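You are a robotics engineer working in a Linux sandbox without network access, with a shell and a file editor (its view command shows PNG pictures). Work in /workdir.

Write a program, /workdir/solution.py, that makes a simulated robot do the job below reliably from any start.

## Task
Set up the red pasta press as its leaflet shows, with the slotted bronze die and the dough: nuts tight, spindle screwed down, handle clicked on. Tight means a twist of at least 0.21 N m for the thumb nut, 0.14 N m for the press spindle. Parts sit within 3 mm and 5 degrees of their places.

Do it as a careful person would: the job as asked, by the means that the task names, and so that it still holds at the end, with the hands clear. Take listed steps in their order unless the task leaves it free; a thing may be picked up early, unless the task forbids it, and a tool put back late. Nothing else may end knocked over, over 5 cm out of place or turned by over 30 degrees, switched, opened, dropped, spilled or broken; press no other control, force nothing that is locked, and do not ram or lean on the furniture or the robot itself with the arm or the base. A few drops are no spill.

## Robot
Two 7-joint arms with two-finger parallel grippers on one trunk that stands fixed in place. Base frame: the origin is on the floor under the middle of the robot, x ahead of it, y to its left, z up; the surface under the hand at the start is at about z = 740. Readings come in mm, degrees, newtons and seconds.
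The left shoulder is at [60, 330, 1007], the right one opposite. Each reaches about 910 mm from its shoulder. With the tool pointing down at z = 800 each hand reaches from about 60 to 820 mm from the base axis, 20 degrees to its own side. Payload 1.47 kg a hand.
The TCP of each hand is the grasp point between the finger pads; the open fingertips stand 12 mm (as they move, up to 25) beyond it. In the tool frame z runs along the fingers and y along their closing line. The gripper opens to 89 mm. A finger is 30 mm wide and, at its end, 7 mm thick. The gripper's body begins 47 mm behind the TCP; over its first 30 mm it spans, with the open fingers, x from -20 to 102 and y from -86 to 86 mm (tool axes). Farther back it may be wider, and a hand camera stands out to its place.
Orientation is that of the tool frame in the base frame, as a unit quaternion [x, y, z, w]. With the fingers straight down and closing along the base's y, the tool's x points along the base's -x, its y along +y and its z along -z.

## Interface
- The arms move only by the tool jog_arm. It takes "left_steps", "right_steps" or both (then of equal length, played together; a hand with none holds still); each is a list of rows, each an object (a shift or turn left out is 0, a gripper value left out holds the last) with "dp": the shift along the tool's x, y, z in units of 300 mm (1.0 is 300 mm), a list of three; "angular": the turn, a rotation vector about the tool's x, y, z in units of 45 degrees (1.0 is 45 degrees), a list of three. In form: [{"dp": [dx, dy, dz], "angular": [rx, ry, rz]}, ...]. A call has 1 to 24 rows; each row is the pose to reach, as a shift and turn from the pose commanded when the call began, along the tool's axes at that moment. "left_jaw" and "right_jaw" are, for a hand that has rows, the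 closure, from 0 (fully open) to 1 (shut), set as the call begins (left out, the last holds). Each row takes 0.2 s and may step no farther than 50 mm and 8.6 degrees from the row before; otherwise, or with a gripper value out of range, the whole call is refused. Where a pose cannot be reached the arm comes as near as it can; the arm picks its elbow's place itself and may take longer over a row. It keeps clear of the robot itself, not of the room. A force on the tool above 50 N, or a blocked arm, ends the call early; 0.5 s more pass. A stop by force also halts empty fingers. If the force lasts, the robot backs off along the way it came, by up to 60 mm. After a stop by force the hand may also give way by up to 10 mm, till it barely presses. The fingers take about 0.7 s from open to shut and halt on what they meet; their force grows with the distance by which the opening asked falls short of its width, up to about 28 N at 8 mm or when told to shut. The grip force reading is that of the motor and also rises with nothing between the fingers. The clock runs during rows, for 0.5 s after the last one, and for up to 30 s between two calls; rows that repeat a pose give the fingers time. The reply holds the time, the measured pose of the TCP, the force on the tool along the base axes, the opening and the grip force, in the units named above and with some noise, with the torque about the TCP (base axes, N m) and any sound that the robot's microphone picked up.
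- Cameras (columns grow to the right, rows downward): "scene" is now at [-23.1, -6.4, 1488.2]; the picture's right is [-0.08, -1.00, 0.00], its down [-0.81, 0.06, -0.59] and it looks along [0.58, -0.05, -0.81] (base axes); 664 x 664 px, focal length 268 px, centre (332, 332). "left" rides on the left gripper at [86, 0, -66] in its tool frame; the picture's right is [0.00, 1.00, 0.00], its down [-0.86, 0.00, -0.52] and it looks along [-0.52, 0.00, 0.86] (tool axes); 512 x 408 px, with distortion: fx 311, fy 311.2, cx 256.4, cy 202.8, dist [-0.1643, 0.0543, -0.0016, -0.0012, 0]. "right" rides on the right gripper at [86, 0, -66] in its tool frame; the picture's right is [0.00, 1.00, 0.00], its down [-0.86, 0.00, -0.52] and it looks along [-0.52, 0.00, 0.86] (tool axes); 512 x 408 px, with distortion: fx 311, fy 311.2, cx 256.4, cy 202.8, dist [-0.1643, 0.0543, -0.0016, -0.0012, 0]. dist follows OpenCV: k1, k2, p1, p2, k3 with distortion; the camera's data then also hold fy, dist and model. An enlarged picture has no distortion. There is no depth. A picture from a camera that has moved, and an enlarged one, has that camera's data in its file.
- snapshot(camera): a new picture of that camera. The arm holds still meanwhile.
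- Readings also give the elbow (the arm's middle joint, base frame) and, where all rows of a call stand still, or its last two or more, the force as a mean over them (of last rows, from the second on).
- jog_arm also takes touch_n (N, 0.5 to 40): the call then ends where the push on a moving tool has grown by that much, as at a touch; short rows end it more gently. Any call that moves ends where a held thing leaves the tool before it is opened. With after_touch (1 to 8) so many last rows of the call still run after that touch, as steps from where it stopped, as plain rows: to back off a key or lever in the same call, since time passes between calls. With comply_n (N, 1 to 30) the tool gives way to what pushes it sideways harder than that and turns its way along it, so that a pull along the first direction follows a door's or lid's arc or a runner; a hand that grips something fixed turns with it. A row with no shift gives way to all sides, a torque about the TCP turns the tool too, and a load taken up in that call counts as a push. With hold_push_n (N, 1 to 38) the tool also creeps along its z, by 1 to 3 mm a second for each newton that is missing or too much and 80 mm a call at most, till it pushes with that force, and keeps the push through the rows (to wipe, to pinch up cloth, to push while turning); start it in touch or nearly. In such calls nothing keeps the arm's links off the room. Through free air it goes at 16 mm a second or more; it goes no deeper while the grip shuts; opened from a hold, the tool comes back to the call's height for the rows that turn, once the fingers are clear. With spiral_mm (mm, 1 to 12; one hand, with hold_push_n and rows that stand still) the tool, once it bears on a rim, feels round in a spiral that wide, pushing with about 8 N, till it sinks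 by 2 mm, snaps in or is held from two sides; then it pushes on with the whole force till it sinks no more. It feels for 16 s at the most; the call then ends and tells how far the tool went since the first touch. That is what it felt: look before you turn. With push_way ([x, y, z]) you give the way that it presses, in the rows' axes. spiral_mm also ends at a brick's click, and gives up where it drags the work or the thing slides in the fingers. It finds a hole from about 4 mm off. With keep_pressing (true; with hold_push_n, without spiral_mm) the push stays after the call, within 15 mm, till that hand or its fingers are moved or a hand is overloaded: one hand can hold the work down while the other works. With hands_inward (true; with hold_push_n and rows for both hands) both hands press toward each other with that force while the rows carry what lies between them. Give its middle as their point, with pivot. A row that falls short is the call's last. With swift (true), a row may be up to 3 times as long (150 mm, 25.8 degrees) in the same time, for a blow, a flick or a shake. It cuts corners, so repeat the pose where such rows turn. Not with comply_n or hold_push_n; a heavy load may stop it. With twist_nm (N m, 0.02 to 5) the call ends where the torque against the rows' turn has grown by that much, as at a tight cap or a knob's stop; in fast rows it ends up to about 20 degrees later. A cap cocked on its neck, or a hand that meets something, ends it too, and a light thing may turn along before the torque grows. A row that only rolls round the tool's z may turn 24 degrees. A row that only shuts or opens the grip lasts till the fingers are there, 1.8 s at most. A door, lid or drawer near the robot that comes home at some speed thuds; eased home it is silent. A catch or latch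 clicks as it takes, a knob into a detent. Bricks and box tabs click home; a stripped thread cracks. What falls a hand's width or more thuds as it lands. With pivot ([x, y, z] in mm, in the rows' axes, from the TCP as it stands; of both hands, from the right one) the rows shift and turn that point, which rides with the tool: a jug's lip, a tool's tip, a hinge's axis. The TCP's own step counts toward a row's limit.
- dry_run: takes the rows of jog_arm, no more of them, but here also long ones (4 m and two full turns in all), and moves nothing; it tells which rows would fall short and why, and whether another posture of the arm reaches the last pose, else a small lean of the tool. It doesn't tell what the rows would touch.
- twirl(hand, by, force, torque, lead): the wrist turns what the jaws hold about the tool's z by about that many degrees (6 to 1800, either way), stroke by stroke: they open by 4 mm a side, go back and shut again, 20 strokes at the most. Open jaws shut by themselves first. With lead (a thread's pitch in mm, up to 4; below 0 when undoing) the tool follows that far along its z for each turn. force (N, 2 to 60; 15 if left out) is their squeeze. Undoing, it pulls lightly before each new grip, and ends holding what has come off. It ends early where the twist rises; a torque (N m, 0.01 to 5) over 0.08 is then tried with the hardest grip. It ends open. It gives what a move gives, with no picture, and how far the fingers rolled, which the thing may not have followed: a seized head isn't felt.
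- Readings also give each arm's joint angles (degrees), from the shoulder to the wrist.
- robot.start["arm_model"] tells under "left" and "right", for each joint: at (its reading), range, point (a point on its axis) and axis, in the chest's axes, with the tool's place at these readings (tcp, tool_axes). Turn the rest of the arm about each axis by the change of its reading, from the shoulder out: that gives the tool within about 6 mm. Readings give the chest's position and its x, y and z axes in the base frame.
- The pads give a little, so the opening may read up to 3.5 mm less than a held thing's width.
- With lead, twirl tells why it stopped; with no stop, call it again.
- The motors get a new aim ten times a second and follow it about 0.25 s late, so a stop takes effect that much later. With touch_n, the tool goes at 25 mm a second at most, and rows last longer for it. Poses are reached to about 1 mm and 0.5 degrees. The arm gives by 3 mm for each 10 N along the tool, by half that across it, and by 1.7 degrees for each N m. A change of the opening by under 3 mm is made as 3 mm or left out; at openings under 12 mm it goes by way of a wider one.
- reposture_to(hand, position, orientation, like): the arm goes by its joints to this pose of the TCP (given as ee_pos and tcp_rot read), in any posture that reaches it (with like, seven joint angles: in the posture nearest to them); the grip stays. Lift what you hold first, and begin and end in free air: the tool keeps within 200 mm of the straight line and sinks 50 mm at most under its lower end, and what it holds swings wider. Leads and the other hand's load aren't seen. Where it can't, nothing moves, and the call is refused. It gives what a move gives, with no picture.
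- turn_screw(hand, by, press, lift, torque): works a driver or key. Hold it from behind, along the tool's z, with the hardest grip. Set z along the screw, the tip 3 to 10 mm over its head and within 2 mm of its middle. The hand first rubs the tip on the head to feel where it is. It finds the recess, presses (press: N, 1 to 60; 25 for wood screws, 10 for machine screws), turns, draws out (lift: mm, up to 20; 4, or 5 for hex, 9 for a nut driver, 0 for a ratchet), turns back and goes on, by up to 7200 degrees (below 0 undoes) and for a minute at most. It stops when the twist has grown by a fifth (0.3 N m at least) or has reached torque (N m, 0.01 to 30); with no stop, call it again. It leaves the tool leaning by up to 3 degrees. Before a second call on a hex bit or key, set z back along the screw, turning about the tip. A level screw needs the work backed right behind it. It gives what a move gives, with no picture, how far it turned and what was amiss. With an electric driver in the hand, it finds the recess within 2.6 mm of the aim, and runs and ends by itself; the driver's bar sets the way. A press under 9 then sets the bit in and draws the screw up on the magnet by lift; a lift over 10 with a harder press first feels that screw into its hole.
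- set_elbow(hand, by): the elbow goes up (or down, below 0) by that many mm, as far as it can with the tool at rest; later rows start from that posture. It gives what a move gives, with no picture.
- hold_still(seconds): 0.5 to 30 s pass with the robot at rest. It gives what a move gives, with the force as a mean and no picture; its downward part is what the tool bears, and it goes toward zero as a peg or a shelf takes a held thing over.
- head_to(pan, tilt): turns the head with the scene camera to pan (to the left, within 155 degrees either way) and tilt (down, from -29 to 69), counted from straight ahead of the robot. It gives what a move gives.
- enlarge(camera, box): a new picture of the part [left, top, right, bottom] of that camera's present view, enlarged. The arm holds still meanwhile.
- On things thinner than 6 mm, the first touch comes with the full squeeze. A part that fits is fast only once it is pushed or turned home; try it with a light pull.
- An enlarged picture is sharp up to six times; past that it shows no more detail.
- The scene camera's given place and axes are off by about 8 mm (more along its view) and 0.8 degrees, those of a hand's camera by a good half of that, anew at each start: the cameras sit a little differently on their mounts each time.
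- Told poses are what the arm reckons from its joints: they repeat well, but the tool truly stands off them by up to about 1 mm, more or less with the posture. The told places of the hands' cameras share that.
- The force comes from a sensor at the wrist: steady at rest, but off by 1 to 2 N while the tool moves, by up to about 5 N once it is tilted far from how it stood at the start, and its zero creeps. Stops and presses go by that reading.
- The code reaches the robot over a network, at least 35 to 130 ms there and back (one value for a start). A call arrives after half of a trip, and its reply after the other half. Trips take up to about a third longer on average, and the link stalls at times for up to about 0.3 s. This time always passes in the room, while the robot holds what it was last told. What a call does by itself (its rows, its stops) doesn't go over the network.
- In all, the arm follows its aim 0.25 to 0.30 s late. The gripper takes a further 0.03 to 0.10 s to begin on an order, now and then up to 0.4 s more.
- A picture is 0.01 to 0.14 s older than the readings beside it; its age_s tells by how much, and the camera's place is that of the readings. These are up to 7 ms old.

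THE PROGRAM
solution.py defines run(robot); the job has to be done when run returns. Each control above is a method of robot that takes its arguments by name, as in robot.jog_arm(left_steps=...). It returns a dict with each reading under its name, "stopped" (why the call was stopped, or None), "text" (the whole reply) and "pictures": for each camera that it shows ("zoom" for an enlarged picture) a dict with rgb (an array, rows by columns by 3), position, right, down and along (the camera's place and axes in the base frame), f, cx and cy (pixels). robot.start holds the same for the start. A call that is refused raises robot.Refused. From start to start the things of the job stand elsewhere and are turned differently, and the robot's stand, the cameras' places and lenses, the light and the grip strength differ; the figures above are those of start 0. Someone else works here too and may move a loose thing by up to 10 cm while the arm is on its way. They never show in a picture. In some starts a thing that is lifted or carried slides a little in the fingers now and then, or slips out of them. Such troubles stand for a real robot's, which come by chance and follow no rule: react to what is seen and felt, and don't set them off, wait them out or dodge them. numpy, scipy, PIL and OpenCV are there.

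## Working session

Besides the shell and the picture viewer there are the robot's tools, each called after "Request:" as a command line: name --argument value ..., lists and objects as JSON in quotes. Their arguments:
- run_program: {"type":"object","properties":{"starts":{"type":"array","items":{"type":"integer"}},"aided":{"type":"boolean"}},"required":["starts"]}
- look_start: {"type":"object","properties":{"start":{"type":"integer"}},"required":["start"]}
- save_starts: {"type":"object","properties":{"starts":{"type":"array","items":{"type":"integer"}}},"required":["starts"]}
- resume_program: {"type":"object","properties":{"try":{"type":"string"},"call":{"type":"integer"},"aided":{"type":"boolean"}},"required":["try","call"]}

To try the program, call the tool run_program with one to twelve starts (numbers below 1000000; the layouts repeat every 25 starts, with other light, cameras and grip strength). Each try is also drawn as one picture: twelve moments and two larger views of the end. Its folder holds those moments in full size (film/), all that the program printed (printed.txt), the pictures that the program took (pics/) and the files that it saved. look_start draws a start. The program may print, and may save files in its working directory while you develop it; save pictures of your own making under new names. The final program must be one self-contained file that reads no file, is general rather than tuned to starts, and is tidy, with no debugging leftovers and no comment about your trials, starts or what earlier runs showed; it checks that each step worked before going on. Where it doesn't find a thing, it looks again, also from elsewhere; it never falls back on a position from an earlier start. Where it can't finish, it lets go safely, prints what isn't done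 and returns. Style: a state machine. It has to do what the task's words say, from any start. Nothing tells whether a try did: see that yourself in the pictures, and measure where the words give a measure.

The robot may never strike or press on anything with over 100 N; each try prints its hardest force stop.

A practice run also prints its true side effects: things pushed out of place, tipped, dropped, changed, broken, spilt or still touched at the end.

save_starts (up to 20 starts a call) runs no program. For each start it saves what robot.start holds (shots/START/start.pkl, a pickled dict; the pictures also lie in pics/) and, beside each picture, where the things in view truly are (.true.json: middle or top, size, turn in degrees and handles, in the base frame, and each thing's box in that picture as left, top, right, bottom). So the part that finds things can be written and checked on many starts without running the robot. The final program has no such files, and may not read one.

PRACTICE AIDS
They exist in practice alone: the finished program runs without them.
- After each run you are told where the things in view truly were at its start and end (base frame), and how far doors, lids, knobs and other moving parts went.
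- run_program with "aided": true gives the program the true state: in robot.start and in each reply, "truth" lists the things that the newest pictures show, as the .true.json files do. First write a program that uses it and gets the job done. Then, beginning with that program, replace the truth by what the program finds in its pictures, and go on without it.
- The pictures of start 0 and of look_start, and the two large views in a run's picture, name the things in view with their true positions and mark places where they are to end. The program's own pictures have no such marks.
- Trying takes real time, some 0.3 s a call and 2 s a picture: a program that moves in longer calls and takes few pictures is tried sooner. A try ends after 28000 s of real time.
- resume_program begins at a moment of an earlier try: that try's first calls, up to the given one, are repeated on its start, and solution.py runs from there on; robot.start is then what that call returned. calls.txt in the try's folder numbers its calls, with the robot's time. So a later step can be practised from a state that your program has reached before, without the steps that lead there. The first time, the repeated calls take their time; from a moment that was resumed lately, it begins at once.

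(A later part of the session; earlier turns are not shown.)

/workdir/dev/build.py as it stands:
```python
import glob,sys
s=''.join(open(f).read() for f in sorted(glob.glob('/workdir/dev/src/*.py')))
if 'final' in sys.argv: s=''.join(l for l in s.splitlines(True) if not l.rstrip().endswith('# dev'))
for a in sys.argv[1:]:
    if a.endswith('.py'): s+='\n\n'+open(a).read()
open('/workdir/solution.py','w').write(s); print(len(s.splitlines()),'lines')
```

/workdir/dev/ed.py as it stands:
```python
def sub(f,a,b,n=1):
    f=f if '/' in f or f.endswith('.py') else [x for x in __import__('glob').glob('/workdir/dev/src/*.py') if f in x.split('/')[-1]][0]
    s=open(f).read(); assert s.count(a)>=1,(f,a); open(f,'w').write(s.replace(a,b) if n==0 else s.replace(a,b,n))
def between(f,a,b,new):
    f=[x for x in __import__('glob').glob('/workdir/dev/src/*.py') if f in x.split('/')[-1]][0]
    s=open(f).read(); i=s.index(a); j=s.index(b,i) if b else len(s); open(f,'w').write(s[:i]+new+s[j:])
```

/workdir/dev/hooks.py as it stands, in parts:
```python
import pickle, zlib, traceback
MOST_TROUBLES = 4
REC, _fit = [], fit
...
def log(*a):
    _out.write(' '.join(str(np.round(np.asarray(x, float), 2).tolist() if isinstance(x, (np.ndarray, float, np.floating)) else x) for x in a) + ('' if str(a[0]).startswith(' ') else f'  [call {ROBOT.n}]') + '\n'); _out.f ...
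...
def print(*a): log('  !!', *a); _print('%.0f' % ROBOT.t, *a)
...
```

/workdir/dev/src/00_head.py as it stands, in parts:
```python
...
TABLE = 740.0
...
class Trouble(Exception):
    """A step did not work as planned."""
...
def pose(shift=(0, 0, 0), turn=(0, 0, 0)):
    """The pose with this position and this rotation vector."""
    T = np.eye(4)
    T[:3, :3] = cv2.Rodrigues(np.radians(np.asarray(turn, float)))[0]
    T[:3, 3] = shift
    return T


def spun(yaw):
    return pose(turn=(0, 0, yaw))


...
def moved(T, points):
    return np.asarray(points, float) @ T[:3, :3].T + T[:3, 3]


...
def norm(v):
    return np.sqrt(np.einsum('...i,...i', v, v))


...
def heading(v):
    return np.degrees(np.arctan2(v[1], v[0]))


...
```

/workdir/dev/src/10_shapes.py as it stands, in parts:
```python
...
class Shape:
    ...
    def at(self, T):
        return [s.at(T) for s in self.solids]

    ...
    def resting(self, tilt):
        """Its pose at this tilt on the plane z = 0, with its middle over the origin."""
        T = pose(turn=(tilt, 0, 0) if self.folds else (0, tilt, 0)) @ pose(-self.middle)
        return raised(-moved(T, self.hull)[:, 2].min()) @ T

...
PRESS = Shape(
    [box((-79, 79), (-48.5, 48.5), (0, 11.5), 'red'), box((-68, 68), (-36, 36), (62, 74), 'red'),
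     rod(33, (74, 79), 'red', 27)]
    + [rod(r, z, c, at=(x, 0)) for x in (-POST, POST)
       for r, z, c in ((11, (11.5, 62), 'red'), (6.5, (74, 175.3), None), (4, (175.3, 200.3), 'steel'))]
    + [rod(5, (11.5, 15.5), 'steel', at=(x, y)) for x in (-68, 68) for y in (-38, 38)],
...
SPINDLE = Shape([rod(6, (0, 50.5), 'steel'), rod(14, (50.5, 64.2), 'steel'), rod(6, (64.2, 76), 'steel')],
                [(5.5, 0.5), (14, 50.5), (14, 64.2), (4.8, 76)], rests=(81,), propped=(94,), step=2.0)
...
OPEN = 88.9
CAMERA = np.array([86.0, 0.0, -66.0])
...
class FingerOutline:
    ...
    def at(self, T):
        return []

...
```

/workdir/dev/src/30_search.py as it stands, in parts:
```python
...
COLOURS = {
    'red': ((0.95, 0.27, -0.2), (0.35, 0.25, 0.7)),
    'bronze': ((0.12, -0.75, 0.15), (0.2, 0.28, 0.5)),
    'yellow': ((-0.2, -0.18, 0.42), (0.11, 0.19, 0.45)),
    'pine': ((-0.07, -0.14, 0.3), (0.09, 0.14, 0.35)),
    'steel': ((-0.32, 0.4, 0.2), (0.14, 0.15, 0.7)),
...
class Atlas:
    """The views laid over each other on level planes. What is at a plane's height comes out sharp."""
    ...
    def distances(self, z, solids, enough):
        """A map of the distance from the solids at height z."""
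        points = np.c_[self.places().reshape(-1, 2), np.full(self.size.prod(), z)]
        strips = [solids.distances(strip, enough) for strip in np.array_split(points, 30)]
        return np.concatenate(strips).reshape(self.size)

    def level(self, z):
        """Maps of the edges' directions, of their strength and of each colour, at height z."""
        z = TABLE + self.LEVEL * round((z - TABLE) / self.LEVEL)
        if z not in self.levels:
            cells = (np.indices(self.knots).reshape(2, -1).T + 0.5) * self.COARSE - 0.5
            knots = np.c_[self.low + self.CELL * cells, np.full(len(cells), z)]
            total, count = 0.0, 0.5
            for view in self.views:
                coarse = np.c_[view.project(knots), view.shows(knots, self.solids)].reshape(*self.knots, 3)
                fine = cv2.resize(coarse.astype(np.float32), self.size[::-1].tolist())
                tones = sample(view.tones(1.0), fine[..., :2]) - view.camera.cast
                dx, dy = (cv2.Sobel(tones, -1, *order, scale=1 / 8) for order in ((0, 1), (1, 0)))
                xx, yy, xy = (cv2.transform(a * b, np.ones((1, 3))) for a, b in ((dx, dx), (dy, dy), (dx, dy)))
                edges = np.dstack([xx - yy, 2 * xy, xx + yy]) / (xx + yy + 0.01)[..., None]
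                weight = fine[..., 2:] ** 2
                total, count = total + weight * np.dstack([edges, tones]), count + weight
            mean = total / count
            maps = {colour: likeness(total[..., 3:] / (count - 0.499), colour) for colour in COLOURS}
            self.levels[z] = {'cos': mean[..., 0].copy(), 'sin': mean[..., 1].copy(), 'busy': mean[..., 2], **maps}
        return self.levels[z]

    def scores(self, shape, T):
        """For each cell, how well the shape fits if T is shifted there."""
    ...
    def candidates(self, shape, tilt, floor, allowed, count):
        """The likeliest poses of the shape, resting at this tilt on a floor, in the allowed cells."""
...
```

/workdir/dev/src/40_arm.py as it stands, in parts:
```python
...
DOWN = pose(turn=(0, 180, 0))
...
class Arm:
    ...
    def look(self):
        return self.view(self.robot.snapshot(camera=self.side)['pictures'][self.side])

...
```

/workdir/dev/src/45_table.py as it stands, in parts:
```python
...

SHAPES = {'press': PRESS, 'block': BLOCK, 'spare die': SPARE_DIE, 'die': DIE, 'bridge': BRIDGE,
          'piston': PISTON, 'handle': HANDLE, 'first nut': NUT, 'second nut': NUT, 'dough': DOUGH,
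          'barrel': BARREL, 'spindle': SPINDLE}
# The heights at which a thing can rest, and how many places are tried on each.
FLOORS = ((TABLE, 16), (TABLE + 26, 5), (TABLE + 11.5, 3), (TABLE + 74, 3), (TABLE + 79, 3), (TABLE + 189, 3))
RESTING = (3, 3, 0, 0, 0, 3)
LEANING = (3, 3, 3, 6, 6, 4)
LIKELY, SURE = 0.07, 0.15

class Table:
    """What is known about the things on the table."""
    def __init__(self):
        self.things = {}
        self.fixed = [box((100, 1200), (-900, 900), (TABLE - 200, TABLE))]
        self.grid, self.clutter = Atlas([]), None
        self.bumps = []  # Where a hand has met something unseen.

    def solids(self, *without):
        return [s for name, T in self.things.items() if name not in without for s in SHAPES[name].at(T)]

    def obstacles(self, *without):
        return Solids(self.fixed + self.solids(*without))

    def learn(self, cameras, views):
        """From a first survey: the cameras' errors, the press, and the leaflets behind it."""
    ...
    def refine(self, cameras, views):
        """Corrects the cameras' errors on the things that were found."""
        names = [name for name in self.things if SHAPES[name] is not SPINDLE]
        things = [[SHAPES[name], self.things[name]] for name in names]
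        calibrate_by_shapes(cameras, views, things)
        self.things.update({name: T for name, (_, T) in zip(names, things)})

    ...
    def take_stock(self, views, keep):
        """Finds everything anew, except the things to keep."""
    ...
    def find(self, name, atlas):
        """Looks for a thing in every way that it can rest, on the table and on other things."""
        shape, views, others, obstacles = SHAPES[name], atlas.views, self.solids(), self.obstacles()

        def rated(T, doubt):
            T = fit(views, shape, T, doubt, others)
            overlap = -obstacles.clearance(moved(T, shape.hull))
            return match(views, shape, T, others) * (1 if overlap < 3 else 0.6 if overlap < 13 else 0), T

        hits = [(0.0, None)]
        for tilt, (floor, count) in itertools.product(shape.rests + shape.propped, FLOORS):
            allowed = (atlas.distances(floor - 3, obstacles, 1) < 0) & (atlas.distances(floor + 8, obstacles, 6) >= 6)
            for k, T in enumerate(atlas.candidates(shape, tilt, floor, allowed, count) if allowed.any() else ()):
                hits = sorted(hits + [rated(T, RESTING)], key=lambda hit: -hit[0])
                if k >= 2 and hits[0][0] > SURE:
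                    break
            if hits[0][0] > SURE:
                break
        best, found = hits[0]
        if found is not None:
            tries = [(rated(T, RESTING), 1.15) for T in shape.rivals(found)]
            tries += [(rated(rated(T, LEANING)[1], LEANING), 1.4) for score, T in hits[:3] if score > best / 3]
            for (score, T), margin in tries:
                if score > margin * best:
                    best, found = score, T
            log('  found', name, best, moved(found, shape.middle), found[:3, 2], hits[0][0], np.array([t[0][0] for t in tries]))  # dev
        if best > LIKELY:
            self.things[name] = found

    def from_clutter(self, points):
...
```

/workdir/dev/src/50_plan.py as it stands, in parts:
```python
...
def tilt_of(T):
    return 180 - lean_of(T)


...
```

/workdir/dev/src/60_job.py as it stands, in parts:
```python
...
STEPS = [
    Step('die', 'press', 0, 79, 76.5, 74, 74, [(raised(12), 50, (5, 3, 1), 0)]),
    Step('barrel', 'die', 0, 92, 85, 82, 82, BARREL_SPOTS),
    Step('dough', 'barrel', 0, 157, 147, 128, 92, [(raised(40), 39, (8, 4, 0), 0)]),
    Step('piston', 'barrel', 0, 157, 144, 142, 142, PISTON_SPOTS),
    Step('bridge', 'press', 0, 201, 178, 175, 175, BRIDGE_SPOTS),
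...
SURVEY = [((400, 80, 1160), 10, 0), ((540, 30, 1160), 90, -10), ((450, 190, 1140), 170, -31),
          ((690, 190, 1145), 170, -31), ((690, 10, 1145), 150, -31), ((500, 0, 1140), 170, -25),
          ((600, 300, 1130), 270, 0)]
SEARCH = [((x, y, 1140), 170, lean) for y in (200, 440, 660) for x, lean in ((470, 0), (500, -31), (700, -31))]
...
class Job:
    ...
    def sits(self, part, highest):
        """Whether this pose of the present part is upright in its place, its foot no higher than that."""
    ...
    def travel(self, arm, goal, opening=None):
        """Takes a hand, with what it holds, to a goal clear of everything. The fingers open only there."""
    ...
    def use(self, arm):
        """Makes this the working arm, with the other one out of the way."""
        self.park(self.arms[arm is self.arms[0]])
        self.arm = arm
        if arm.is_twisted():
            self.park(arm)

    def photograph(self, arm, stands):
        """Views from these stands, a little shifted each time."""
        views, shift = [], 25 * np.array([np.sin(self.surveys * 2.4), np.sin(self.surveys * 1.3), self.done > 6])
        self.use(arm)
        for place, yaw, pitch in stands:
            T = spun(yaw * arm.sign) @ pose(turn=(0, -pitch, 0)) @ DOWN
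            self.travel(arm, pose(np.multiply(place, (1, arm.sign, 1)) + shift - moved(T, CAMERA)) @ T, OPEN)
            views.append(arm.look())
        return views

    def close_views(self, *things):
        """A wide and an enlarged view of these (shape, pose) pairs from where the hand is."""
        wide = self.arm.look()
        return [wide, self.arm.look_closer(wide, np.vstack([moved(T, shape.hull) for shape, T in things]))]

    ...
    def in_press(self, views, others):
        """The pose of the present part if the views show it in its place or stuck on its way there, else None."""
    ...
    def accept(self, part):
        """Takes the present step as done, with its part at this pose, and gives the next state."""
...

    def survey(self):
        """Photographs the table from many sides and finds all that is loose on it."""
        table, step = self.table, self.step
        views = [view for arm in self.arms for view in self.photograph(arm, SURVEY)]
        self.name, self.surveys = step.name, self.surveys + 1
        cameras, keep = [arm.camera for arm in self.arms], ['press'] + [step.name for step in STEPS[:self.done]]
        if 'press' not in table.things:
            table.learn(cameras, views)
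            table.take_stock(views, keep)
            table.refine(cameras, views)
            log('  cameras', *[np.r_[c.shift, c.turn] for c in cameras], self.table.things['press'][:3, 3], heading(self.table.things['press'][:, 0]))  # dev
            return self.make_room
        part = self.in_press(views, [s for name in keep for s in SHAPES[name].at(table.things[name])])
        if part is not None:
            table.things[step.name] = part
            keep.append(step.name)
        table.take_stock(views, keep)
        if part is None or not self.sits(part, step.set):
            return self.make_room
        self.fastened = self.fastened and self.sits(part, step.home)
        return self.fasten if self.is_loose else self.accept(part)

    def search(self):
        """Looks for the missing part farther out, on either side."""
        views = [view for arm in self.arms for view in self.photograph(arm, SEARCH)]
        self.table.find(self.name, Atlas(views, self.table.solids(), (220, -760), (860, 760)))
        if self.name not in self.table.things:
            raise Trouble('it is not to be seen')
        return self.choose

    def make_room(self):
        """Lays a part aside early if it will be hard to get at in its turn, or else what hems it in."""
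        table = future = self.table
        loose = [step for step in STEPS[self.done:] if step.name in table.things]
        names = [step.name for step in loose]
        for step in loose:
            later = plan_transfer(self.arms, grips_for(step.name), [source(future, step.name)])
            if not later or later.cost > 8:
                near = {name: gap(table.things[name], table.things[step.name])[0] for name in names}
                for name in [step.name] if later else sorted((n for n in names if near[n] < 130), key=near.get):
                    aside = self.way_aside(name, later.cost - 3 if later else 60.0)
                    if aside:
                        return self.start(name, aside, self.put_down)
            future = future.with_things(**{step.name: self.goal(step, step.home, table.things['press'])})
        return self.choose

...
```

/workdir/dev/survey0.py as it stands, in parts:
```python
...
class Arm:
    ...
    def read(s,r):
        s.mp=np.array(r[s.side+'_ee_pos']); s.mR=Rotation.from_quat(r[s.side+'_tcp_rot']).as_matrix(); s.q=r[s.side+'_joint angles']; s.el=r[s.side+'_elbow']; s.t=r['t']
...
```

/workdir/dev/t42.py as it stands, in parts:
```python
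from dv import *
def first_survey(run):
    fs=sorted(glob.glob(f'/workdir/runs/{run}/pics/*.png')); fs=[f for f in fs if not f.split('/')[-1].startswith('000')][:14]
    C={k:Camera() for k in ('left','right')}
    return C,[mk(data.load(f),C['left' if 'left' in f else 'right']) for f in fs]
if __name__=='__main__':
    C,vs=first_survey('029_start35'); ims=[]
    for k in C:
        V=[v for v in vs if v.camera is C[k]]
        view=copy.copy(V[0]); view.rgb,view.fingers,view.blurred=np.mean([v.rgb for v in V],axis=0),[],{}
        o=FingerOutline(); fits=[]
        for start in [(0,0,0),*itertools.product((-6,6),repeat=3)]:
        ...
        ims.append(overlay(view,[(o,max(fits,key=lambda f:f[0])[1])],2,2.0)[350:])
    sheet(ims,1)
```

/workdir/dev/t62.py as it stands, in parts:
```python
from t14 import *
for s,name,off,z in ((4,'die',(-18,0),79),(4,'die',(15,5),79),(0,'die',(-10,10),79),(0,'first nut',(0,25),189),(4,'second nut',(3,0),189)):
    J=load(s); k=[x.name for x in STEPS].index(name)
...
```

View /tmp/m.png

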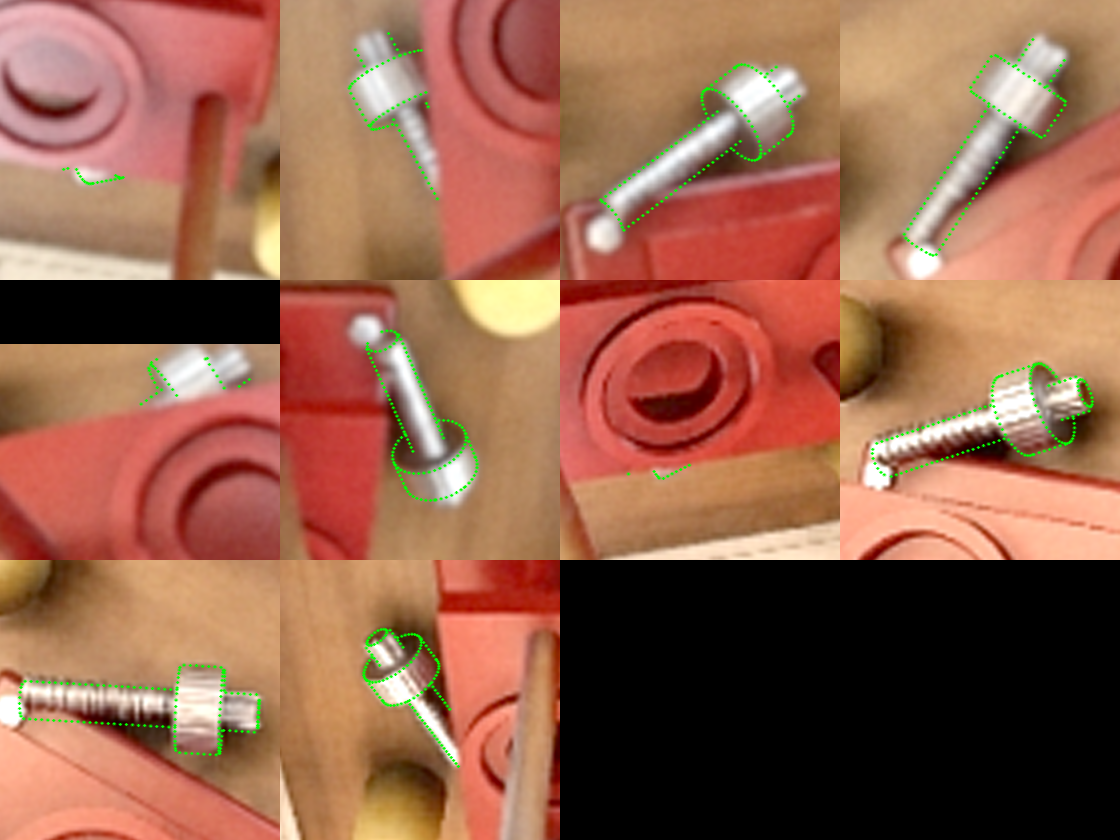

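```bash
cd /workdir/dev; export OMP_NUM_THREADS=1; cat > t64.py <<'E'
from t44 import *
import io,contextlib,os
def calibrated(run):
    C,vs=first_survey(run); T=Table()
    with contextlib.redirect_stdout(io.StringIO()):
        T.learn(list(C.values()),vs); T.take_stock(vs,['press']); T.refine(list(C.values()),vs)
    return T,vs
class A2(Atlas):
    K=0.7
    def level(self,z):
        m=Atlas.level(self,z)
        if 'done' not in m:
            for c in COLOURS: m[c]=m[c]-self.K*cv2.blur(m[c],(51,51))
            m['done']=1
        return m
for run in sys.argv[1:]:
    T,vs=calibrated(run); th=dict(T.things)
    if run=='036_start76': th['spindle']=pose((699.6,72.2,TABLE))@spun(heading((.45,-.89)))@SPINDLE.resting(94)
    P=PRESS.at(th['press']); out=[]
    As=[Atlas(vs,P),A2(vs,P)]; T.things={'press':th['press']}
    for name in SHAPES:
        if name=='press': continue
        sh=SHAPES[name]; X=th[name]; ob=T.obstacles(); floor=TABLE+26 if moved(X,sh.hull)[:,2].min()>TABLE+20 else TABLE
        tilt=min(sh.rests+sh.propped,key=lambda t:abs(t-tilt_of(X))); r=[]
        for A in As:
            allowed=(A.distances(floor-3,ob,1)<0)&(A.distances(floor+8,ob,6)>=6)
            r.append(next((k for k,Y in enumerate(A.candidates(sh,tilt,floor,allowed,60)) if norm((moved(Y,sh.middle)-moved(X,sh.middle))[:2])<6),99))
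        out.append(f'{name[:6]} {r[0]}/{r[1]}'); T.things[name]=X
    print(run,'  '.join(out),flush=True)
E
(python3 t64.py 036_start76 036_start86 036_start78 036_start84 036_start87 036_start100 035_start77 > /tmp/a.txt &  python3 t64.py 035_start79 035_start81 035_start83 034_start80 034_start82 034_start85 > /tmp/b.txt; wait); cat /tmp/a.txt /tmp/b.txt
```

```text
036_start76 block 0/0  spare  0/0  die 0/0  bridge 0/0  piston 0/0  handle 0/0  first  1/1  second 0/0  dough 0/0  barrel 0/0  spindl 19/0
036_start86 block 0/0  spare  0/0  die 0/0  bridge 0/0  piston 0/0  handle 0/0  first  1/1  second 0/0  dough 0/0  barrel 0/0  spindl 0/0
036_start78 block 0/0  spare  0/0  die 0/0  bridge 0/0  piston 0/0  handle 0/0  first  1/1  second 0/0  dough 0/0  barrel 0/0  spindl 0/0
036_start84 block 0/0  spare  0/0  die 0/0  bridge 0/0  piston 0/0  handle 0/0  first  0/0  second 0/0  dough 0/0  barrel 0/0  spindl 0/0
036_start87 block 0/0  spare  0/0  die 0/0  bridge 0/0  piston 0/0  handle 0/0  first  0/0  second 0/0  dough 0/0  barrel 0/0  spindl 0/0
036_start100 block 0/0  spare  0/0  die 0/0  bridge 0/0  piston 0/0  handle 0/0  first  1/1  second 0/0  dough 0/0  barrel 0/0  spindl 0/0
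035_start77 block 0/0  spare  0/0  die 0/0  bridge 0/0  piston 0/0  handle 0/0  first  1/1  second 0/0  dough 0/0  barrel 0/0  spindl 0/0
035_start79 block 0/0  spare  0/0  die 0/0  bridge 0/0  piston 0/0  handle 0/0  first  1/1  second 0/0  dough 0/0  barrel 0/0  spindl 0/0
035_start81 block 0/0  spare  0/0  die 0/0  bridge 0/0  piston 0/0  handle 0/0  first  0/0  second 0/0  dough 0/0  barrel 0/0  spindl 0/0
035_start83 block 0/0  spare  0/0  die 0/0  bridge 0/0  piston 0/0  handle 0/0  first  0/0  second 0/0  dough 0/0  barrel 0/0  spindl 5/0
034_start80 block 0/0  spare  0/0  die 0/0  bridge 0/0  piston 0/0  handle 0/0  first  1/1  second 0/0  dough 0/0  barrel 0/0  spindl 0/0
034_start82 block 0/0  spare  0/0  die 0/0  bridge 0/0  piston 0/0  handle 0/0  first  0/0  second 0/0  dough 0/0  barrel 0/0  spindl 0/0
034_start85 block 0/0  spare  0/0  die 0/0  bridge 0/0  piston 0/0  handle 0/0  first  0/0  second 0/0  dough 0/0  barrel 0/0  spindl 0/0
```

```bash
cd /workdir/runs; grep -H '^  found' 029*/log.txt 03*/log.txt | sed 's/first nut/nut/; s/second nut/nut/; s/spare die/spare/; s/\/log.txt:  found//' | awk '$3>=0.065 && $3<0.135 {print $2,$3,$1,$4,$5,$6,$9}' | sort | awk '{k=$1" "$3" "int(substr($4,2)/15)" "int($5/15); if(!(k in s)){s[k]=1; print}}'; echo; for n in die barrel dough piston bridge nut spindle handle; do echo -n "$n: "; for f in 029*/log.txt 03*/log.txt; do awk -v n=$n '/^[0-9.]+ /{st=$2; nm=$0} /^   look/{l=$2} /^   grasp/{if(st=="fetch" && index(nm,n) && $4>5) print l}' $f; done | sort -n | head -12 | tr '\n' ' '; echo; done
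```

```text
barrel 0.11 029_start35 [679.41, 173.38, 777.5] 1.0]
block 0.11 029_start35 [605.7, -139.29, 753.0] 1.0]
bridge 0.13 029_start35 [453.98, 3.81, 747.0] 1.0]
handle 0.07 029_start35 [676.06, -136.68, 780.7] 1.0]
handle 0.07 029_start35 [728.42, -37.88, 752.71] 0.0]
handle 0.07 034_start82 [759.43, -90.02, 752.71] 0.0]
handle 0.08 034_start82 [759.17, -86.31, 752.71] 0.0]
handle 0.11 029_start26 [351.77, -42.59, 752.71] -0.0]
handle 0.13 031_start35 [676.79, -137.63, 780.7] 1.0]
nut 0.07 029_start31 [491.14, -37.67, 747.5] 1.0]
nut 0.07 029_start35 [537.54, -172.66, 773.5] 1.0]
nut 0.07 035_start83 [621.76, -280.59, 747.5] 1.0]
nut 0.08 035_start77 [402.0, -78.57, 747.5] 1.0]
nut 0.11 034_start75 [682.29, -142.86, 773.5] 1.0]
nut 0.12 029_start26 [355.18, -138.73, 753.4] 0.0]
nut 0.13 031_start37 [544.02, -69.11, 747.5] 1.0]
nut 0.13 034_start85 [621.6, -58.33, 747.5] 1.0]
nut 0.13 035_start75 [683.96, -81.39, 747.5] 1.0]
piston 0.07 029_start35 [344.53, -77.9, 755.43] -0.5]
piston 0.07 029_start35 [353.97, -76.12, 754.0] 1.0]
piston 0.07 031_start35 [307.94, -438.86, 759.13] 0.01]
piston 0.08 031_start35 [681.9, -137.66, 793.87] 0.13]
piston 0.09 029_start26 [493.71, -56.42, 755.43] -0.5]
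press 0.11 029_start35 [639.6, 40.91, 840.15] 1.0]
spindle 0.07 036_start76 [564.04, -382.32, 760.29] 0.13]
spindle 0.08 036_start76 [324.42, -225.41, 755.39] -0.07]
spindle 0.08 036_start76 [564.51, -225.25, 755.39] -0.07]
spindle 0.09 033_start51 [353.23, 149.26, 751.7] 0.16]
spindle 0.12 032_start51 [685.27, 274.82, 751.7] 0.16]
spindle 0.12 033_start51 [352.85, 150.19, 751.29] 0.09]
spindle 0.12 033_start59 [761.19, 124.5, 751.7] 0.16]
spindle 0.13 029_start26 [701.66, 70.74, 751.7] 0.16]
spindle 0.13 029_start31 [495.3, -296.88, 751.7] 0.16]
spindle 0.13 029_start31 [563.81, -282.54, 751.7] 0.16]
spindle 0.13 031_start36 [387.26, 26.13, 751.7] 0.16]
spindle 0.13 032_start37 [560.52, 161.84, 751.7] 0.16]
spindle 0.13 033_start53 [549.49, -156.15, 751.7] 0.16]

die: 0.15 0.28 0.31 0.31 0.34 0.35 0.35 0.36 0.37 0.37 0.37 0.37 
barrel: 0.1 0.14 0.21 0.23 0.24 0.25 0.25 0.25 0.25 0.26 0.26 0.27 
dough: 0.29 0.3 0.3 0.31 0.32 0.32 0.33 0.33 0.33 0.34 0.34 0.34 
piston: 0.12 0.14 0.19 0.33 0.33 0.34 0.34 0.34 0.34 0.35 0.35 0.36 
bridge: 0.3 0.31 0.32 0.32 0.32 0.33 0.34 0.34 0.34 0.35 0.35 0.35 
nut: 0.11 0.23 0.23 0.25 0.26 0.26 0.27 0.27 0.28 0.28 0.28 0.3 
spindle: 0.19 0.2 0.21 0.21 0.22 0.22 0.22 0.23 0.24 0.24 0.24 0.24 
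handle: 0.16 0.24 0.25 0.25 0.26 0.27 0.27 0.27 0.27 0.27 0.27 0.27 
```

```bash
cd /workdir/dev; export OMP_NUM_THREADS=1; PYTHONPATH=. python3 - <<'E'
from ed import *
sub('search','''        """Maps of the edges' directions, of their strength and of each colour, at height z."""''','''        """Maps of the edges' directions, of their strength and of where each colour stands out, at height z."""''')
sub('search',"""            self.levels[z] = {'cos'""","""            maps = {colour: fits - 0.7 * cv2.blur(fits, (51, 51)) for colour, fits in maps.items()}
            self.levels[z] = {'cos'""")
sub('table',"((TABLE, 16),","((TABLE, 20),")
sub('table',"LIKELY, SURE = 0.07, 0.15","LIKELY, PLAIN, SURE = 0.07, 0.1, 0.15")
sub('table',"""        self.things = {}
        self.fixed""","""        self.things, self.scores = {}, {}
        self.fixed""")
sub('table',"""        shape, views, others, obstacles = SHAPES[name], atlas.views, self.solids(), self.obstacles()
""","""        self.things.pop(name, None)
        shape, views, others, obstacles = SHAPES[name], atlas.views, self.solids(), self.obstacles()
""")
sub('table',"""        if best > LIKELY:
            self.things[name] = found
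""","""        self.scores[name] = best
        if best > LIKELY:
            self.things[name] = found
""")
between('job',"    def survey(self):","    def make_room",'''    def survey(self):
        """Photographs the table from many sides and finds all that is loose on it."""
        table, step = self.table, self.step
        views = self.photograph(SURVEY)
        self.name = step.name
        cameras, keep = [arm.camera for arm in self.arms], ['press'] + [step.name for step in STEPS[:self.done]]
        if 'press' not in table.things:
            table.learn(cameras, views)
            table.take_stock(views, keep)
            table.refine(cameras, views)
            log('  cameras', *[np.r_[c.shift, c.turn] for c in cameras], self.table.things['press'][:3, 3], heading(self.table.things['press'][:, 0]))  # dev
            return self.search
        part = self.in_press(views, [s for name in keep for s in SHAPES[name].at(table.things[name])])
        if part is not None:
            table.things[step.name], table.scores[step.name] = part, SURE
            keep.append(step.name)
        table.take_stock(views, keep)
        if part is None or not self.sits(part, step.set):
            return self.search
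        self.fastened = self.fastened and self.sits(part, step.home)
        return self.fasten if self.is_loose else self.accept(part)

    def search(self):
        """Looks again, also farther out, for the parts that are missing or were barely made out."""
        table = self.table
        missing = [step.name for step in STEPS[self.done:] if table.scores[step.name] < PLAIN]
        if missing:
            views = self.photograph(SEARCH + SURVEY)
            atlas = Atlas(views, table.solids(*missing), (220, -760), (860, 760))
            for name in missing:
                table.find(name, atlas)
        if self.step.name not in table.things:
            raise Trouble('it is not to be seen')
        return self.make_room

''')
between('job',"    def photograph(self","    def close_views",'''    def photograph(self, stands):
        """Both hands' views from these stands, a little shifted each time."""
        views, shift = [], 25 * np.array([np.sin(self.surveys * 2.4), np.sin(self.surveys * 1.3), self.done > 6])
        self.surveys += 1
        for arm in self.arms:
            self.use(arm)
            for place, yaw, pitch in stands:
                T = spun(yaw * arm.sign) @ pose(turn=(0, -pitch, 0)) @ DOWN
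                self.travel(arm, pose(np.multiply(place, (1, arm.sign, 1)) + shift - moved(T, CAMERA)) @ T, OPEN)
                views.append(arm.look())
        return views

''')
E
grep -n "self.search\|photograph" src/60_job.py; cat t12.py | head -20
```

```text
158:    def photograph(self, stands):
311:        views = self.photograph(SURVEY)
319:            return self.search
326:            return self.search
335:            views = self.photograph(SEARCH + SURVEY)
367:            return self.search
from dv import *
class Fake:
    Refused=KeyError
    start=pickle.load(open('/workdir/shots/1/start.pkl','rb'))
def stock(s):
    S=data.survey(s); J=Job(Fake); C=[a.camera for a in J.arms]; vs=[mk(p,c) for k,c in zip(S,C) for p in S[k]]
    J.table.learn(C,vs); J.table.take_stock(vs,['press']); J.table.refine(C,vs)
    pickle.dump((J.table.things,[(x.place,x.half) for x in J.table.fixed],J.table.clutter),open(f'/workdir/dev/stock{s}.pkl','wb'))
if __name__=='__main__':
  import io,contextlib
  for s in map(int,sys.argv[1:]):
    t0=time.time(); f=io.StringIO()
    with contextlib.redirect_stdout(f): stock(s)
    th=pickle.load(open(f'/workdir/dev/stock{s}.pkl','rb'))[0]; tr=data.truth(s); line=''
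    for l in f.getvalue().splitlines():
        n=[k for k in SHAPES if l.startswith('  found '+k+' ')][0]; sc=l.split(n)[1].split()[0]
        c=[t['centre'] for t in tr if n.split()[-1] in t['name'] and ('four' in t['name'])==(n=='spare die')]
        e=min(norm(moved(th[n],SHAPES[n].middle)-x) for x in c) if n in th and c and n not in('press','block') else 0
        line+=f" {n[:4]} {sc[1:]}"+(' MISSING' if n not in th else f' ERR{e:.0f}' if e>3 else '')
    print(s,line,'%.0fs'%(time.time()-t0),flush=True)
```

```bash
cd /workdir/dev; export OMP_NUM_THREADS=1; sed -i 's/^MOST_TROUBLES = 4/MOST_TROUBLES = 6/' hooks.py; python3 build.py hooks.py; python3 -c "import ast;ast.parse(open('/workdir/solution.py').read())"
```

```text
1902 lines
```

Request:
run_program --starts '[101,102,104,105,107,108]'

```text
start 101: the program ran to its end; ended at 1210 s after 568 calls; force stops 0; side effects: none; picture: runs/037_start101/film.png
truly, at the start (base frame, mm): slotted bronze die middle [620.0, 190.0, 749.0], turned -179.0 degrees; press barrel middle [421.0, 50.0, 777.0], turned -94.0 degrees; pasta dough middle [719.0, 143.0, 765.0], turned 8.0 degrees; press piston middle [407.0, -58.0, 754.0], turned 47.0 degrees; press bridge middle [516.0, 80.0, 747.0], turned 112.0 degrees; thumb nut middle [584.0, -82.0, 773.0], turned 79.0 degrees; thumb nut middle [573.0, -141.0, 773.0], turned 79.0 degrees; press handle middle [716.0, -138.0, 781.0], turned -101.0 degrees
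truly, at the end (base frame, mm): press barrel middle [641.0, 40.0, 859.0], turned -94.0 degrees; press piston middle [642.0, 39.0, 896.0], turned 67.0 degrees; press bridge middle [640.0, 40.0, 922.0], turned 90.0 degrees; thumb nut middle [640.0, -15.0, 936.0], turned 30.0 degrees; thumb nut middle [640.0, 95.0, 936.0], turned 28.0 degrees; press spindle middle [640.0, 40.0, 948.0], turned 126.0 degrees; press handle middle [640.0, 40.0, 990.0], turned -90.0 degrees; smoked duck chunk middle [536.0, 376.0, 762.0], turned -103.0 degrees; small enamel pan middle [610.0, 550.0, 762.0], turned -90.0 degrees; smoked duck chunk middle [499.0, 324.0, 762.0], turned 87.0 degrees
1210 The press is set up.

start 102: the program ran to its end; ended at 1255 s after 558 calls; force stops 0; side effects: none; picture: runs/037_start102/film.png
truly, at the start (base frame, mm): slotted bronze die middle [590.0, 260.0, 749.0], turned 119.0 degrees; press barrel middle [710.0, 255.0, 777.0], turned -84.0 degrees; pasta dough middle [458.0, -141.0, 765.0], turned 155.0 degrees; press piston middle [558.0, 67.0, 754.0], turned 86.0 degrees; press bridge middle [432.0, 214.0, 747.0], turned -89.0 degrees; thumb nut middle [550.0, -56.0, 773.0], turned 89.0 degrees; thumb nut middle [549.0, -116.0, 773.0], turned 89.0 degrees; press spindle middle [484.0, 54.0, 752.0], turned 88.0 degrees; press handle middle [690.0, -89.0, 781.0], turned -91.0 degrees; press parts block middle [620.0, -88.0, 758.0], turned -91.0 degrees; four-hole die middle [495.0, 280.0, 749.0], turned -90.0 degrees
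truly, at the end (base frame, mm): press barrel middle [641.0, 91.0, 859.0], turned -125.0 degrees; press piston middle [641.0, 91.0, 896.0], turned 75.0 degrees; press bridge middle [640.0, 89.0, 922.0], turned -90.0 degrees; thumb nut middle [640.0, 145.0, 936.0], turned 48.0 degrees; thumb nut middle [640.0, 35.0, 936.0], turned 50.0 degrees; press spindle middle [640.0, 89.0, 948.0], turned 162.0 degrees; press handle middle [640.0, 89.0, 990.0], turned 90.0 degrees; smoked duck chunk middle [536.0, 426.0, 762.0], turned -103.0 degrees; smoked duck chunk middle [499.0, 374.0, 762.0], turned 87.0 degrees; small enamel pan middle [610.0, 600.0, 762.0], turned -90.0 degrees; smoked duck chunk middle [610.0, 426.0, 762.0], turned 104.0 degrees; smoked duck chunk middle [573.0, 374.0, 762.0], turned 77.0 degrees
1255 The press is set up.

start 104: the program ran to its end; ended at 1622 s after 779 calls; force stops 0; side effects: none; picture: runs/037_start104/film.png
truly, at the start (base frame, mm): slotted bronze die middle [678.0, 184.0, 749.0], turned -78.0 degrees; press barrel middle [754.0, 184.0, 777.0], turned -94.0 degrees; pasta dough middle [571.0, 113.0, 765.0], turned -114.0 degrees; press piston middle [563.0, 18.0, 754.0], turned 116.0 degrees; press bridge middle [500.0, -66.0, 747.0], turned -176.0 degrees; thumb nut middle [604.0, -140.0, 773.0], turned 78.0 degrees; thumb nut middle [591.0, -198.0, 773.0], turned 78.0 degrees; press spindle middle [509.0, -152.0, 752.0], turned 136.0 degrees; press handle middle [734.0, -199.0, 781.0], turned -102.0 degrees; four-hole die middle [545.0, 180.0, 749.0], turned -90.0 degrees; smoked duck chunk middle [549.0, 274.0, 762.0], turned 87.0 degrees; press parts block middle [666.0, -184.0, 758.0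], turned -102.0 degrees; smoked duck chunk middle [586.0, 326.0, 762.0], turned -103.0 degrees; smoked duck chunk middle [623.0, 274.0, 762.0], turned 77.0 degrees
truly, at the end (base frame, mm): press barrel middle [691.0, -10.0, 859.0], turned 155.0 degrees; press piston middle [692.0, -11.0, 896.0], turned 115.0 degrees; press bridge middle [690.0, -9.0, 922.0], turned -90.0 degrees; thumb nut middle [690.0, 45.0, 936.0], turned 107.0 degrees; thumb nut middle [690.0, -65.0, 936.0], turned 92.0 degrees; press spindle middle [690.0, -9.0, 948.0], turned -179.0 degrees; press handle middle [690.0, -9.0, 990.0], turned -90.0 degrees
835 second nut: it is not where it was
1622 The press is set up.

start 105: the program ran to its end; ended at 2028 s after 832 calls; force stops 0; side effects: none; picture: runs/037_start105/film.png
truly, at the start (base frame, mm): slotted bronze die middle [387.0, -38.0, 749.0], turned -27.0 degrees; press barrel middle [709.0, 76.0, 777.0], turned -27.0 degrees; pasta dough middle [573.0, 97.0, 765.0], turned 24.0 degrees; press piston middle [493.0, -299.0, 754.0], turned -5.0 degrees; press bridge middle [512.0, -63.0, 747.0], turned -66.0 degrees; thumb nut middle [581.0, -214.0, 773.0], turned 78.0 degrees; thumb nut middle [568.0, -272.0, 773.0], turned 78.0 degrees; press spindle middle [734.0, -15.0, 752.0], turned -14.0 degrees; press handle middle [712.0, -273.0, 781.0], turned -102.0 degrees; four-hole die middle [495.0, 130.0, 749.0], turned -90.0 degrees; smoked duck chunk middle [499.0, 224.0, 762.0], turned 87.0 degrees; smoked duck chunk middle [573.0, 224.0, 762.0], turned 77.0 degrees; smoked duck chunk middle [536.0, 276.0, 762.0], turned -103.0 degrees; smoked duck chunk middle [610.0, 276.0, 762.0], turned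 104.0 degrees; narrow walnut board middle [610.0, 250.0, 745.0], turned -90.0 degrees; halved shallot middle [647.0, 224.0, 760.0], turned 90.0 degrees
truly, at the end (base frame, mm): press barrel middle [640.0, -58.0, 859.0], turned -58.0 degrees; press piston middle [641.0, -58.0, 896.0], turned 25.0 degrees; press bridge middle [640.0, -59.0, 922.0], turned -90.0 degrees; thumb nut middle [640.0, -5.0, 936.0], turned 37.0 degrees; thumb nut middle [640.0, -115.0, 936.0], turned 18.0 degrees; press spindle middle [640.0, -59.0, 948.0], turned 114.0 degrees; press handle middle [640.0, -59.0, 990.0], turned -90.0 degrees; small enamel pan middle [610.0, 450.0, 762.0], turned -90.0 degrees
284 bridge: the fingers met something on the way in
1075 spindle: the fingers did not shut on it
1196 spindle: the fingers did not shut on it
1317 spindle: the fingers did not shut on it
1442 spindle: the fingers did not shut on it
1618 spindle: it is not where it was
2028 The press is set up.

start 107: the program ran to its end; ended at 1265 s after 582 calls; force stops 0; side effects: none; picture: runs/037_start107/film.png
truly, at the start (base frame, mm): slotted bronze die middle [577.0, 155.0, 749.0], turned -86.0 degrees; press barrel middle [626.0, 53.0, 777.0], turned 144.0 degrees; pasta dough middle [708.0, 109.0, 765.0], turned 153.0 degrees; press piston middle [499.0, -168.0, 754.0], turned 110.0 degrees; press bridge middle [435.0, -62.0, 747.0], turned 20.0 degrees; thumb nut middle [585.0, -190.0, 773.0], turned 90.0 degrees; thumb nut middle [585.0, -250.0, 773.0], turned 90.0 degrees; press spindle middle [428.0, -233.0, 752.0], turned -170.0 degrees; press handle middle [725.0, -220.0, 781.0], turned -90.0 degrees; four-hole die middle [495.0, 130.0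, 749.0], turned -90.0 degrees; smoked duck chunk middle [499.0, 224.0, 762.0], turned 87.0 degrees; smoked duck chunk middle [573.0, 224.0, 762.0], turned 77.0 degrees; smoked duck chunk middle [536.0, 276.0, 762.0], turned -103.0 degrees; smoked duck chunk middle [610.0, 276.0, 762.0], turned 104.0 degrees; narrow walnut board middle [610.0, 250.0, 745.0], turned -90.0 degrees; halved shallot middle [647.0, 224.0, 760.0], turned 90.0 degrees
truly, at the end (base frame, mm): press barrel middle [641.0, -60.0, 859.0], turned 124.0 degrees; press piston middle [642.0, -59.0, 896.0], turned 109.0 degrees; press bridge middle [640.0, -59.0, 922.0], turned 90.0 degrees; thumb nut middle [640.0, -115.0, 936.0], turned 27.0 degrees; thumb nut middle [640.0, -5.0, 936.0], turned 49.0 degrees; press spindle middle [640.0, -59.0, 948.0], turned -160.0 degrees; press handle middle [640.0, -59.0, 990.0], turned -90.0 degrees; small enamel pan middle [610.0, 450.0, 762.0], turned -90.0 degrees
1265 The press is set up.

start 108: the program ran to its end; ended at 1238 s after 546 calls; force stops 0; side effects: none; picture: runs/037_start108/film.png
truly, at the start (base frame, mm): slotted bronze die middle [572.0, 220.0, 749.0], turned -114.0 degrees; press barrel middle [667.0, 203.0, 777.0], turned 82.0 degrees; pasta dough middle [535.0, 105.0, 765.0], turned -170.0 degrees; press piston middle [524.0, -21.0, 754.0], turned 24.0 degrees; press bridge middle [439.0, 97.0, 747.0], turned 125.0 degrees; thumb nut middle [484.0, -140.0, 773.0], turned 103.0 degrees; thumb nut middle [497.0, -199.0, 773.0], turned 103.0 degrees; press spindle middle [721.0, 85.0, 752.0], turned 57.0 degrees; press handle middle [627.0, -138.0, 781.0], turned -77.0 degrees
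truly, at the end (base frame, mm): press barrel middle [641.0, 40.0, 859.0], turned 42.0 degrees; press piston middle [641.0, 39.0, 896.0], turned 34.0 degrees; press bridge middle [640.0, 39.0, 922.0], turned 90.0 degrees; thumb nut middle [640.0, -15.0, 936.0], turned 41.0 degrees; thumb nut middle [640.0, 95.0, 936.0], turned 61.0 degrees; press spindle middle [640.0, 39.0, 948.0], turned 141.0 degrees; press handle middle [640.0, 39.0, 990.0], turned -89.0 degrees; smoked duck chunk middle [536.0, 376.0, 762.0], turned -103.0 degrees; small enamel pan middle [610.0, 550.0, 762.0], turned -90.0 degrees; smoked duck chunk middle [499.0, 324.0, 762.0], turned 87.0 degrees
1238 The press is set up.
```

```bash
cd /workdir/dev; sed 's/\.0\([], ]\)/\1/g; s/, /,/g' ../runs/037_start105/log.txt | cut -c1-200 | grep -v 'stroke\|pull\|untwist\|found \(block\|spare\|handle\|bridge\|pist\|first\|second\|dough\|barrel\|die\)' | awk '/found spindle|plan spindle|fetch spindle|plan bridge/{p=1} /^[0-9.]+ (fetch|seat|screw) (die|barrel|dough|piston|first|second|handle)/{p=0} p' | head -150
```

```text
  found spindle 0.16 [735.73,-16.71,751.7] [-0.87,-0.47,0.16] 0.16 [0.03,0.12,0.04,0.15]
  cameras [-3.08,2.12,-0.19,0.1,0.03,-0.4] [3.17,-3.64,-1.58,0.42,0.42,0.01] [640.12,-60.28,740] 90.04
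62.4 search die  [call 32]
62.4 make_room die  [call 32]
62.4 choose die  [call 32]
   plan die left seat cost 0 0 1.67 w 50 66 66 [387,-39,770,0,0,131] [640,-60,844,0,0,120]
   plan bridge right seat cost 0 0.28 0.22 w 28 44 44 [512,-63,767,0,0,295] [640,-60,942,-0,-0,270]
268 fetch bridge  [call 136]
   look 0.34 [0.24,-0.15,-0] [0,0,-0.27]
   bump 533.97 -37.55 757.97 10.76 [-0.3,-0.3,1.3] [0.03,-0.02,0] [513.5,-63.3,777.5]
  !! bridge: the fingers met something on the way in
284.2 recover bridge  [call 145]
285.4 survey bridge  [call 146]
  in press 0.02 [7.82,-8.59,-9.83] [-0.02,0.01,1]
  found spindle 0.19 [735.44,-16.62,751.7] [-0.86,-0.48,0.16] 0.19 [0.03,0.13,0.06,0.18]
357.5 search bridge  [call 181]
357.5 make_room bridge  [call 181]
357.5 choose bridge  [call 181]
   plan bridge right seat cost 0 0.25 0.22 w 28 44 44 [494,9,767,0,0,294] [640,-60,942,-0,-0,270]
357.5 fetch bridge  [call 181]
   look 0.33 [0.16,-0.03,-0] [0,0,-0.44]
   grasp 0.55 w 28.1 27.7 [-0.5,0.1,-0.2]
407.1 seat bridge  [call 190]
   carry 21 25.0
   in hand 0.29 0.29 [0.28,0.4,0] [0.02,0.17,-0.09] w 28.1 [-0.5,-0.1,-1.8]
   seat (0,0) [-0.2,0.09]
   touch 0.1 [-0.4,-0.6,2.1]
432.6 fasten bridge  [call 204]
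432.6 check bridge  [call 204]
   check 0.35 [0.21,0.82,-0] -0.1
432.6 choose bridge  [call 206]
   plan first nut right seat cost 0 0.01 0 w 28 44 44 [582,-215,793,0,-0,190] [640,-5,964,0,0,150]
   plan spindle left put_down cost 4 5.23 0.69 w 14 30 30 [719,-13,793,-17,0,120] [440,-9,794,-10,0,150]
1024 fetch spindle  [call 449]
   look 0.2 [-0.57,0.83,-0] [-0,0,-0.54]
   rival 0.05 0.29 81.0
   rival 0.13 0.7 94.0
   rival 0.08 0.4 94.0
   grasp 0.26 w 0 19.3 [-0.7,-0.5,0.1]
  !! spindle: the fingers did not shut on it
1075.2 recover spindle  [call 460]
1076.5 survey spindle  [call 461]
  in press 0.05 [0.01,-0.31,15.13] [0.04,-0.05,1]
  found spindle 0.18 [735.32,-16.28,751.7] [-0.86,-0.49,0.16] 0.18 [0.03,0.12,0.04,0.18]
1142.4 search spindle  [call 494]
1142.4 make_room spindle  [call 494]
1142.4 choose spindle  [call 494]
   plan spindle left put_down cost 4 5.26 0.69 w 14 30 30 [719,-13,793,-17,0,121] [440,-9,794,-10,0,150]
1142.4 fetch spindle  [call 494]
   look 0.22 [-1.44,2.13,-0] [-0,0,0.6]
   rival 0.08 0.46 81.0
   rival 0.07 0.38 94.0
   rival 0.06 0.31 94.0
   grasp 0.34 w 0 22.3 [-0.4,-0.3,-0.1]
  !! spindle: the fingers did not shut on it
1196.4 recover spindle  [call 504]
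1197.7 survey spindle  [call 505]
  in press 0.02 [0.04,0.3,14.91] [0.01,0.04,1]
  found spindle 0.17 [735.69,-16.45,751.7] [-0.86,-0.48,0.16] 0.17 [0.03,0.12,0.03,0.17]
1261.3 search spindle  [call 537]
1261.3 make_room spindle  [call 537]
1261.3 choose spindle  [call 537]
   plan spindle left put_down cost 4.29 5.58 0.72 w 14 30 30 [720,-14,793,-17,0,300] [462,4,794,9,-5,120]
1261.3 fetch spindle  [call 537]
   look 0.31 [-0.72,1.8,-0] [-0,0,1.9]
   rival 0.03 0.08 81.0
   rival 0.04 0.13 94.0
   rival 0.1 0.31 94.0
   grasp 0.62 w 0 22.9 [-0.8,-0.3,0.1]
  !! spindle: the fingers did not shut on it
1316.8 recover spindle  [call 547]
1318 survey spindle  [call 548]
  in press 0.02 [0.11,0.51,17.93] [-0.04,0.01,1]
  found spindle 0.18 [734.9,-15.68,751.7] [-0.85,-0.5,0.16] 0.18 [0.03,0.12,0.05,0.17]
1388 search spindle  [call 582]
1388 make_room spindle  [call 582]
1388 choose spindle  [call 582]
   plan spindle left put_down cost 4.01 5.36 0.69 w 14 30 30 [718,-13,793,-17,0,121] [440,-9,794,-10,0,150]
1388 fetch spindle  [call 582]
   look 0.21 [-0.73,1.08,-0] [-0,0,0.37]
   rival 0.07 0.34 81.0
   rival 0.06 0.34 94.0
   rival 0.04 0.2 94.0
   grasp 1.14 w 0 22.7 [-0.8,0,-0.1]
  !! spindle: the fingers did not shut on it
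1442.5 recover spindle  [call 592]
1443.7 survey spindle  [call 593]
  in press 0.05 [10.2,0.91,21.12] [-0.05,0.01,1]
  found spindle 0.19 [735.14,-15.89,751.7] [-0.85,-0.51,0.16] 0.19 [0.03,0.12,0.04,0.18]
1514.4 search spindle  [call 627]
1514.4 make_room spindle  [call 627]
1514.4 choose spindle  [call 627]
   plan spindle left put_down cost 4.06 6.31 0.83 w 14 30 30 [722,-20,791,-17,-0,302] [447,13,791,9,5,180]
1514.4 fetch spindle  [call 627]
   look 0.28 [0.05,-0.07,-0] [-0,0,-0.08]
   rival 0.02 0.05 81.0
   rival 0.06 0.22 94.0
   rival 0.11 0.44 94.0
   grasp 0.57 w 13.9 27.7 [-0.6,-0.2,-0.2]
1566.5 put_down spindle  [call 636]
   carry 50 210.15
   in hand 0.29 0.29 [-0.33,-0.04,0] [0.07,0.01,0.14] w 13.9 [-0.1,0.3,-0.9]
1598.5 make_room spindle  [call 647]
1598.5 choose spindle  [call 647]
   plan spindle right seat cost 3.17 2.51 3 w 28 44 44 [450,30,771,-36,0,270] [627,-64,997,15,-42,200]
1598.5 fetch spindle  [call 647]
   look 0.04 [-5.04,1.67,-0] [-0,0,-0.63]
   rival 0.07 2.62 81.0
   rival 0.05 1.95 94.0
   rival 0.1 2.88 94.0
  !! spindle: it is not where it was
1617.8 recover spindle  [call 654]
1619.5 survey spindle  [call 655]
  in press 0.03 [-0.33,0.67,18.48] [0.01,-0.02,1]
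  found spindle 0.16 [439.96,-1.32,751.7] [-0.11,0.98,0.16] 0.16 [0.03,0.12,0.05,0.16]
1691.8 search spindle  [call 690]
1691.8 make_room spindle  [call 690]
1691.8 choose spindle  [call 690]
   plan spindle right seat cost 4.6 3.18 2.33 w 28 44 44 [437,25,772,-46,-5,276] [625,-65,994,12,-33,200]
1691.8 fetch spindle  [call 690]
   look 0.36 [1.72,-2.36,0] [0,0,0.85]
   rival 0.13 0.7 81.0
   rival 0.18 0.79 94.0
   rival 0.09 0.28 94.0
   grasp 0.38 w 28.1 28 [-0.1,-0.6,0.8]
1729.7 seat spindle  [call 699]
   carry 38 25.0
   in hand 0.3 0.3 [-0.06,0.27,-0] [-0.01,0.57,-0.01] w 28.1 [-0.4,1,-1.3]
   seat (0,0) [-0.36,0.02]
   touch -2.9 [0.5,0.8,-3]
1760.2 fasten spindle  [call 714]
1760.2 screw spindle  [call 714]
   screw right 0 1.34 300 [640,-59,987,0,-0,360]
   grasp 0.99 w 28.1 27.5 [-0.5,-0.9,0.3]
   tighten 3 -0.01 [0.23] 
1928.6 check spindle  [call 776]
   check 0.35 [0.42,0.33,-0] -0.0
1928.6 choose spindle  [call 778]
   plan handle right seat cost 0 0.24 0.44 w 26 42 42 [712,-274,795,-0,-0,258] [641,-59,1006,-0,-0,270]
```

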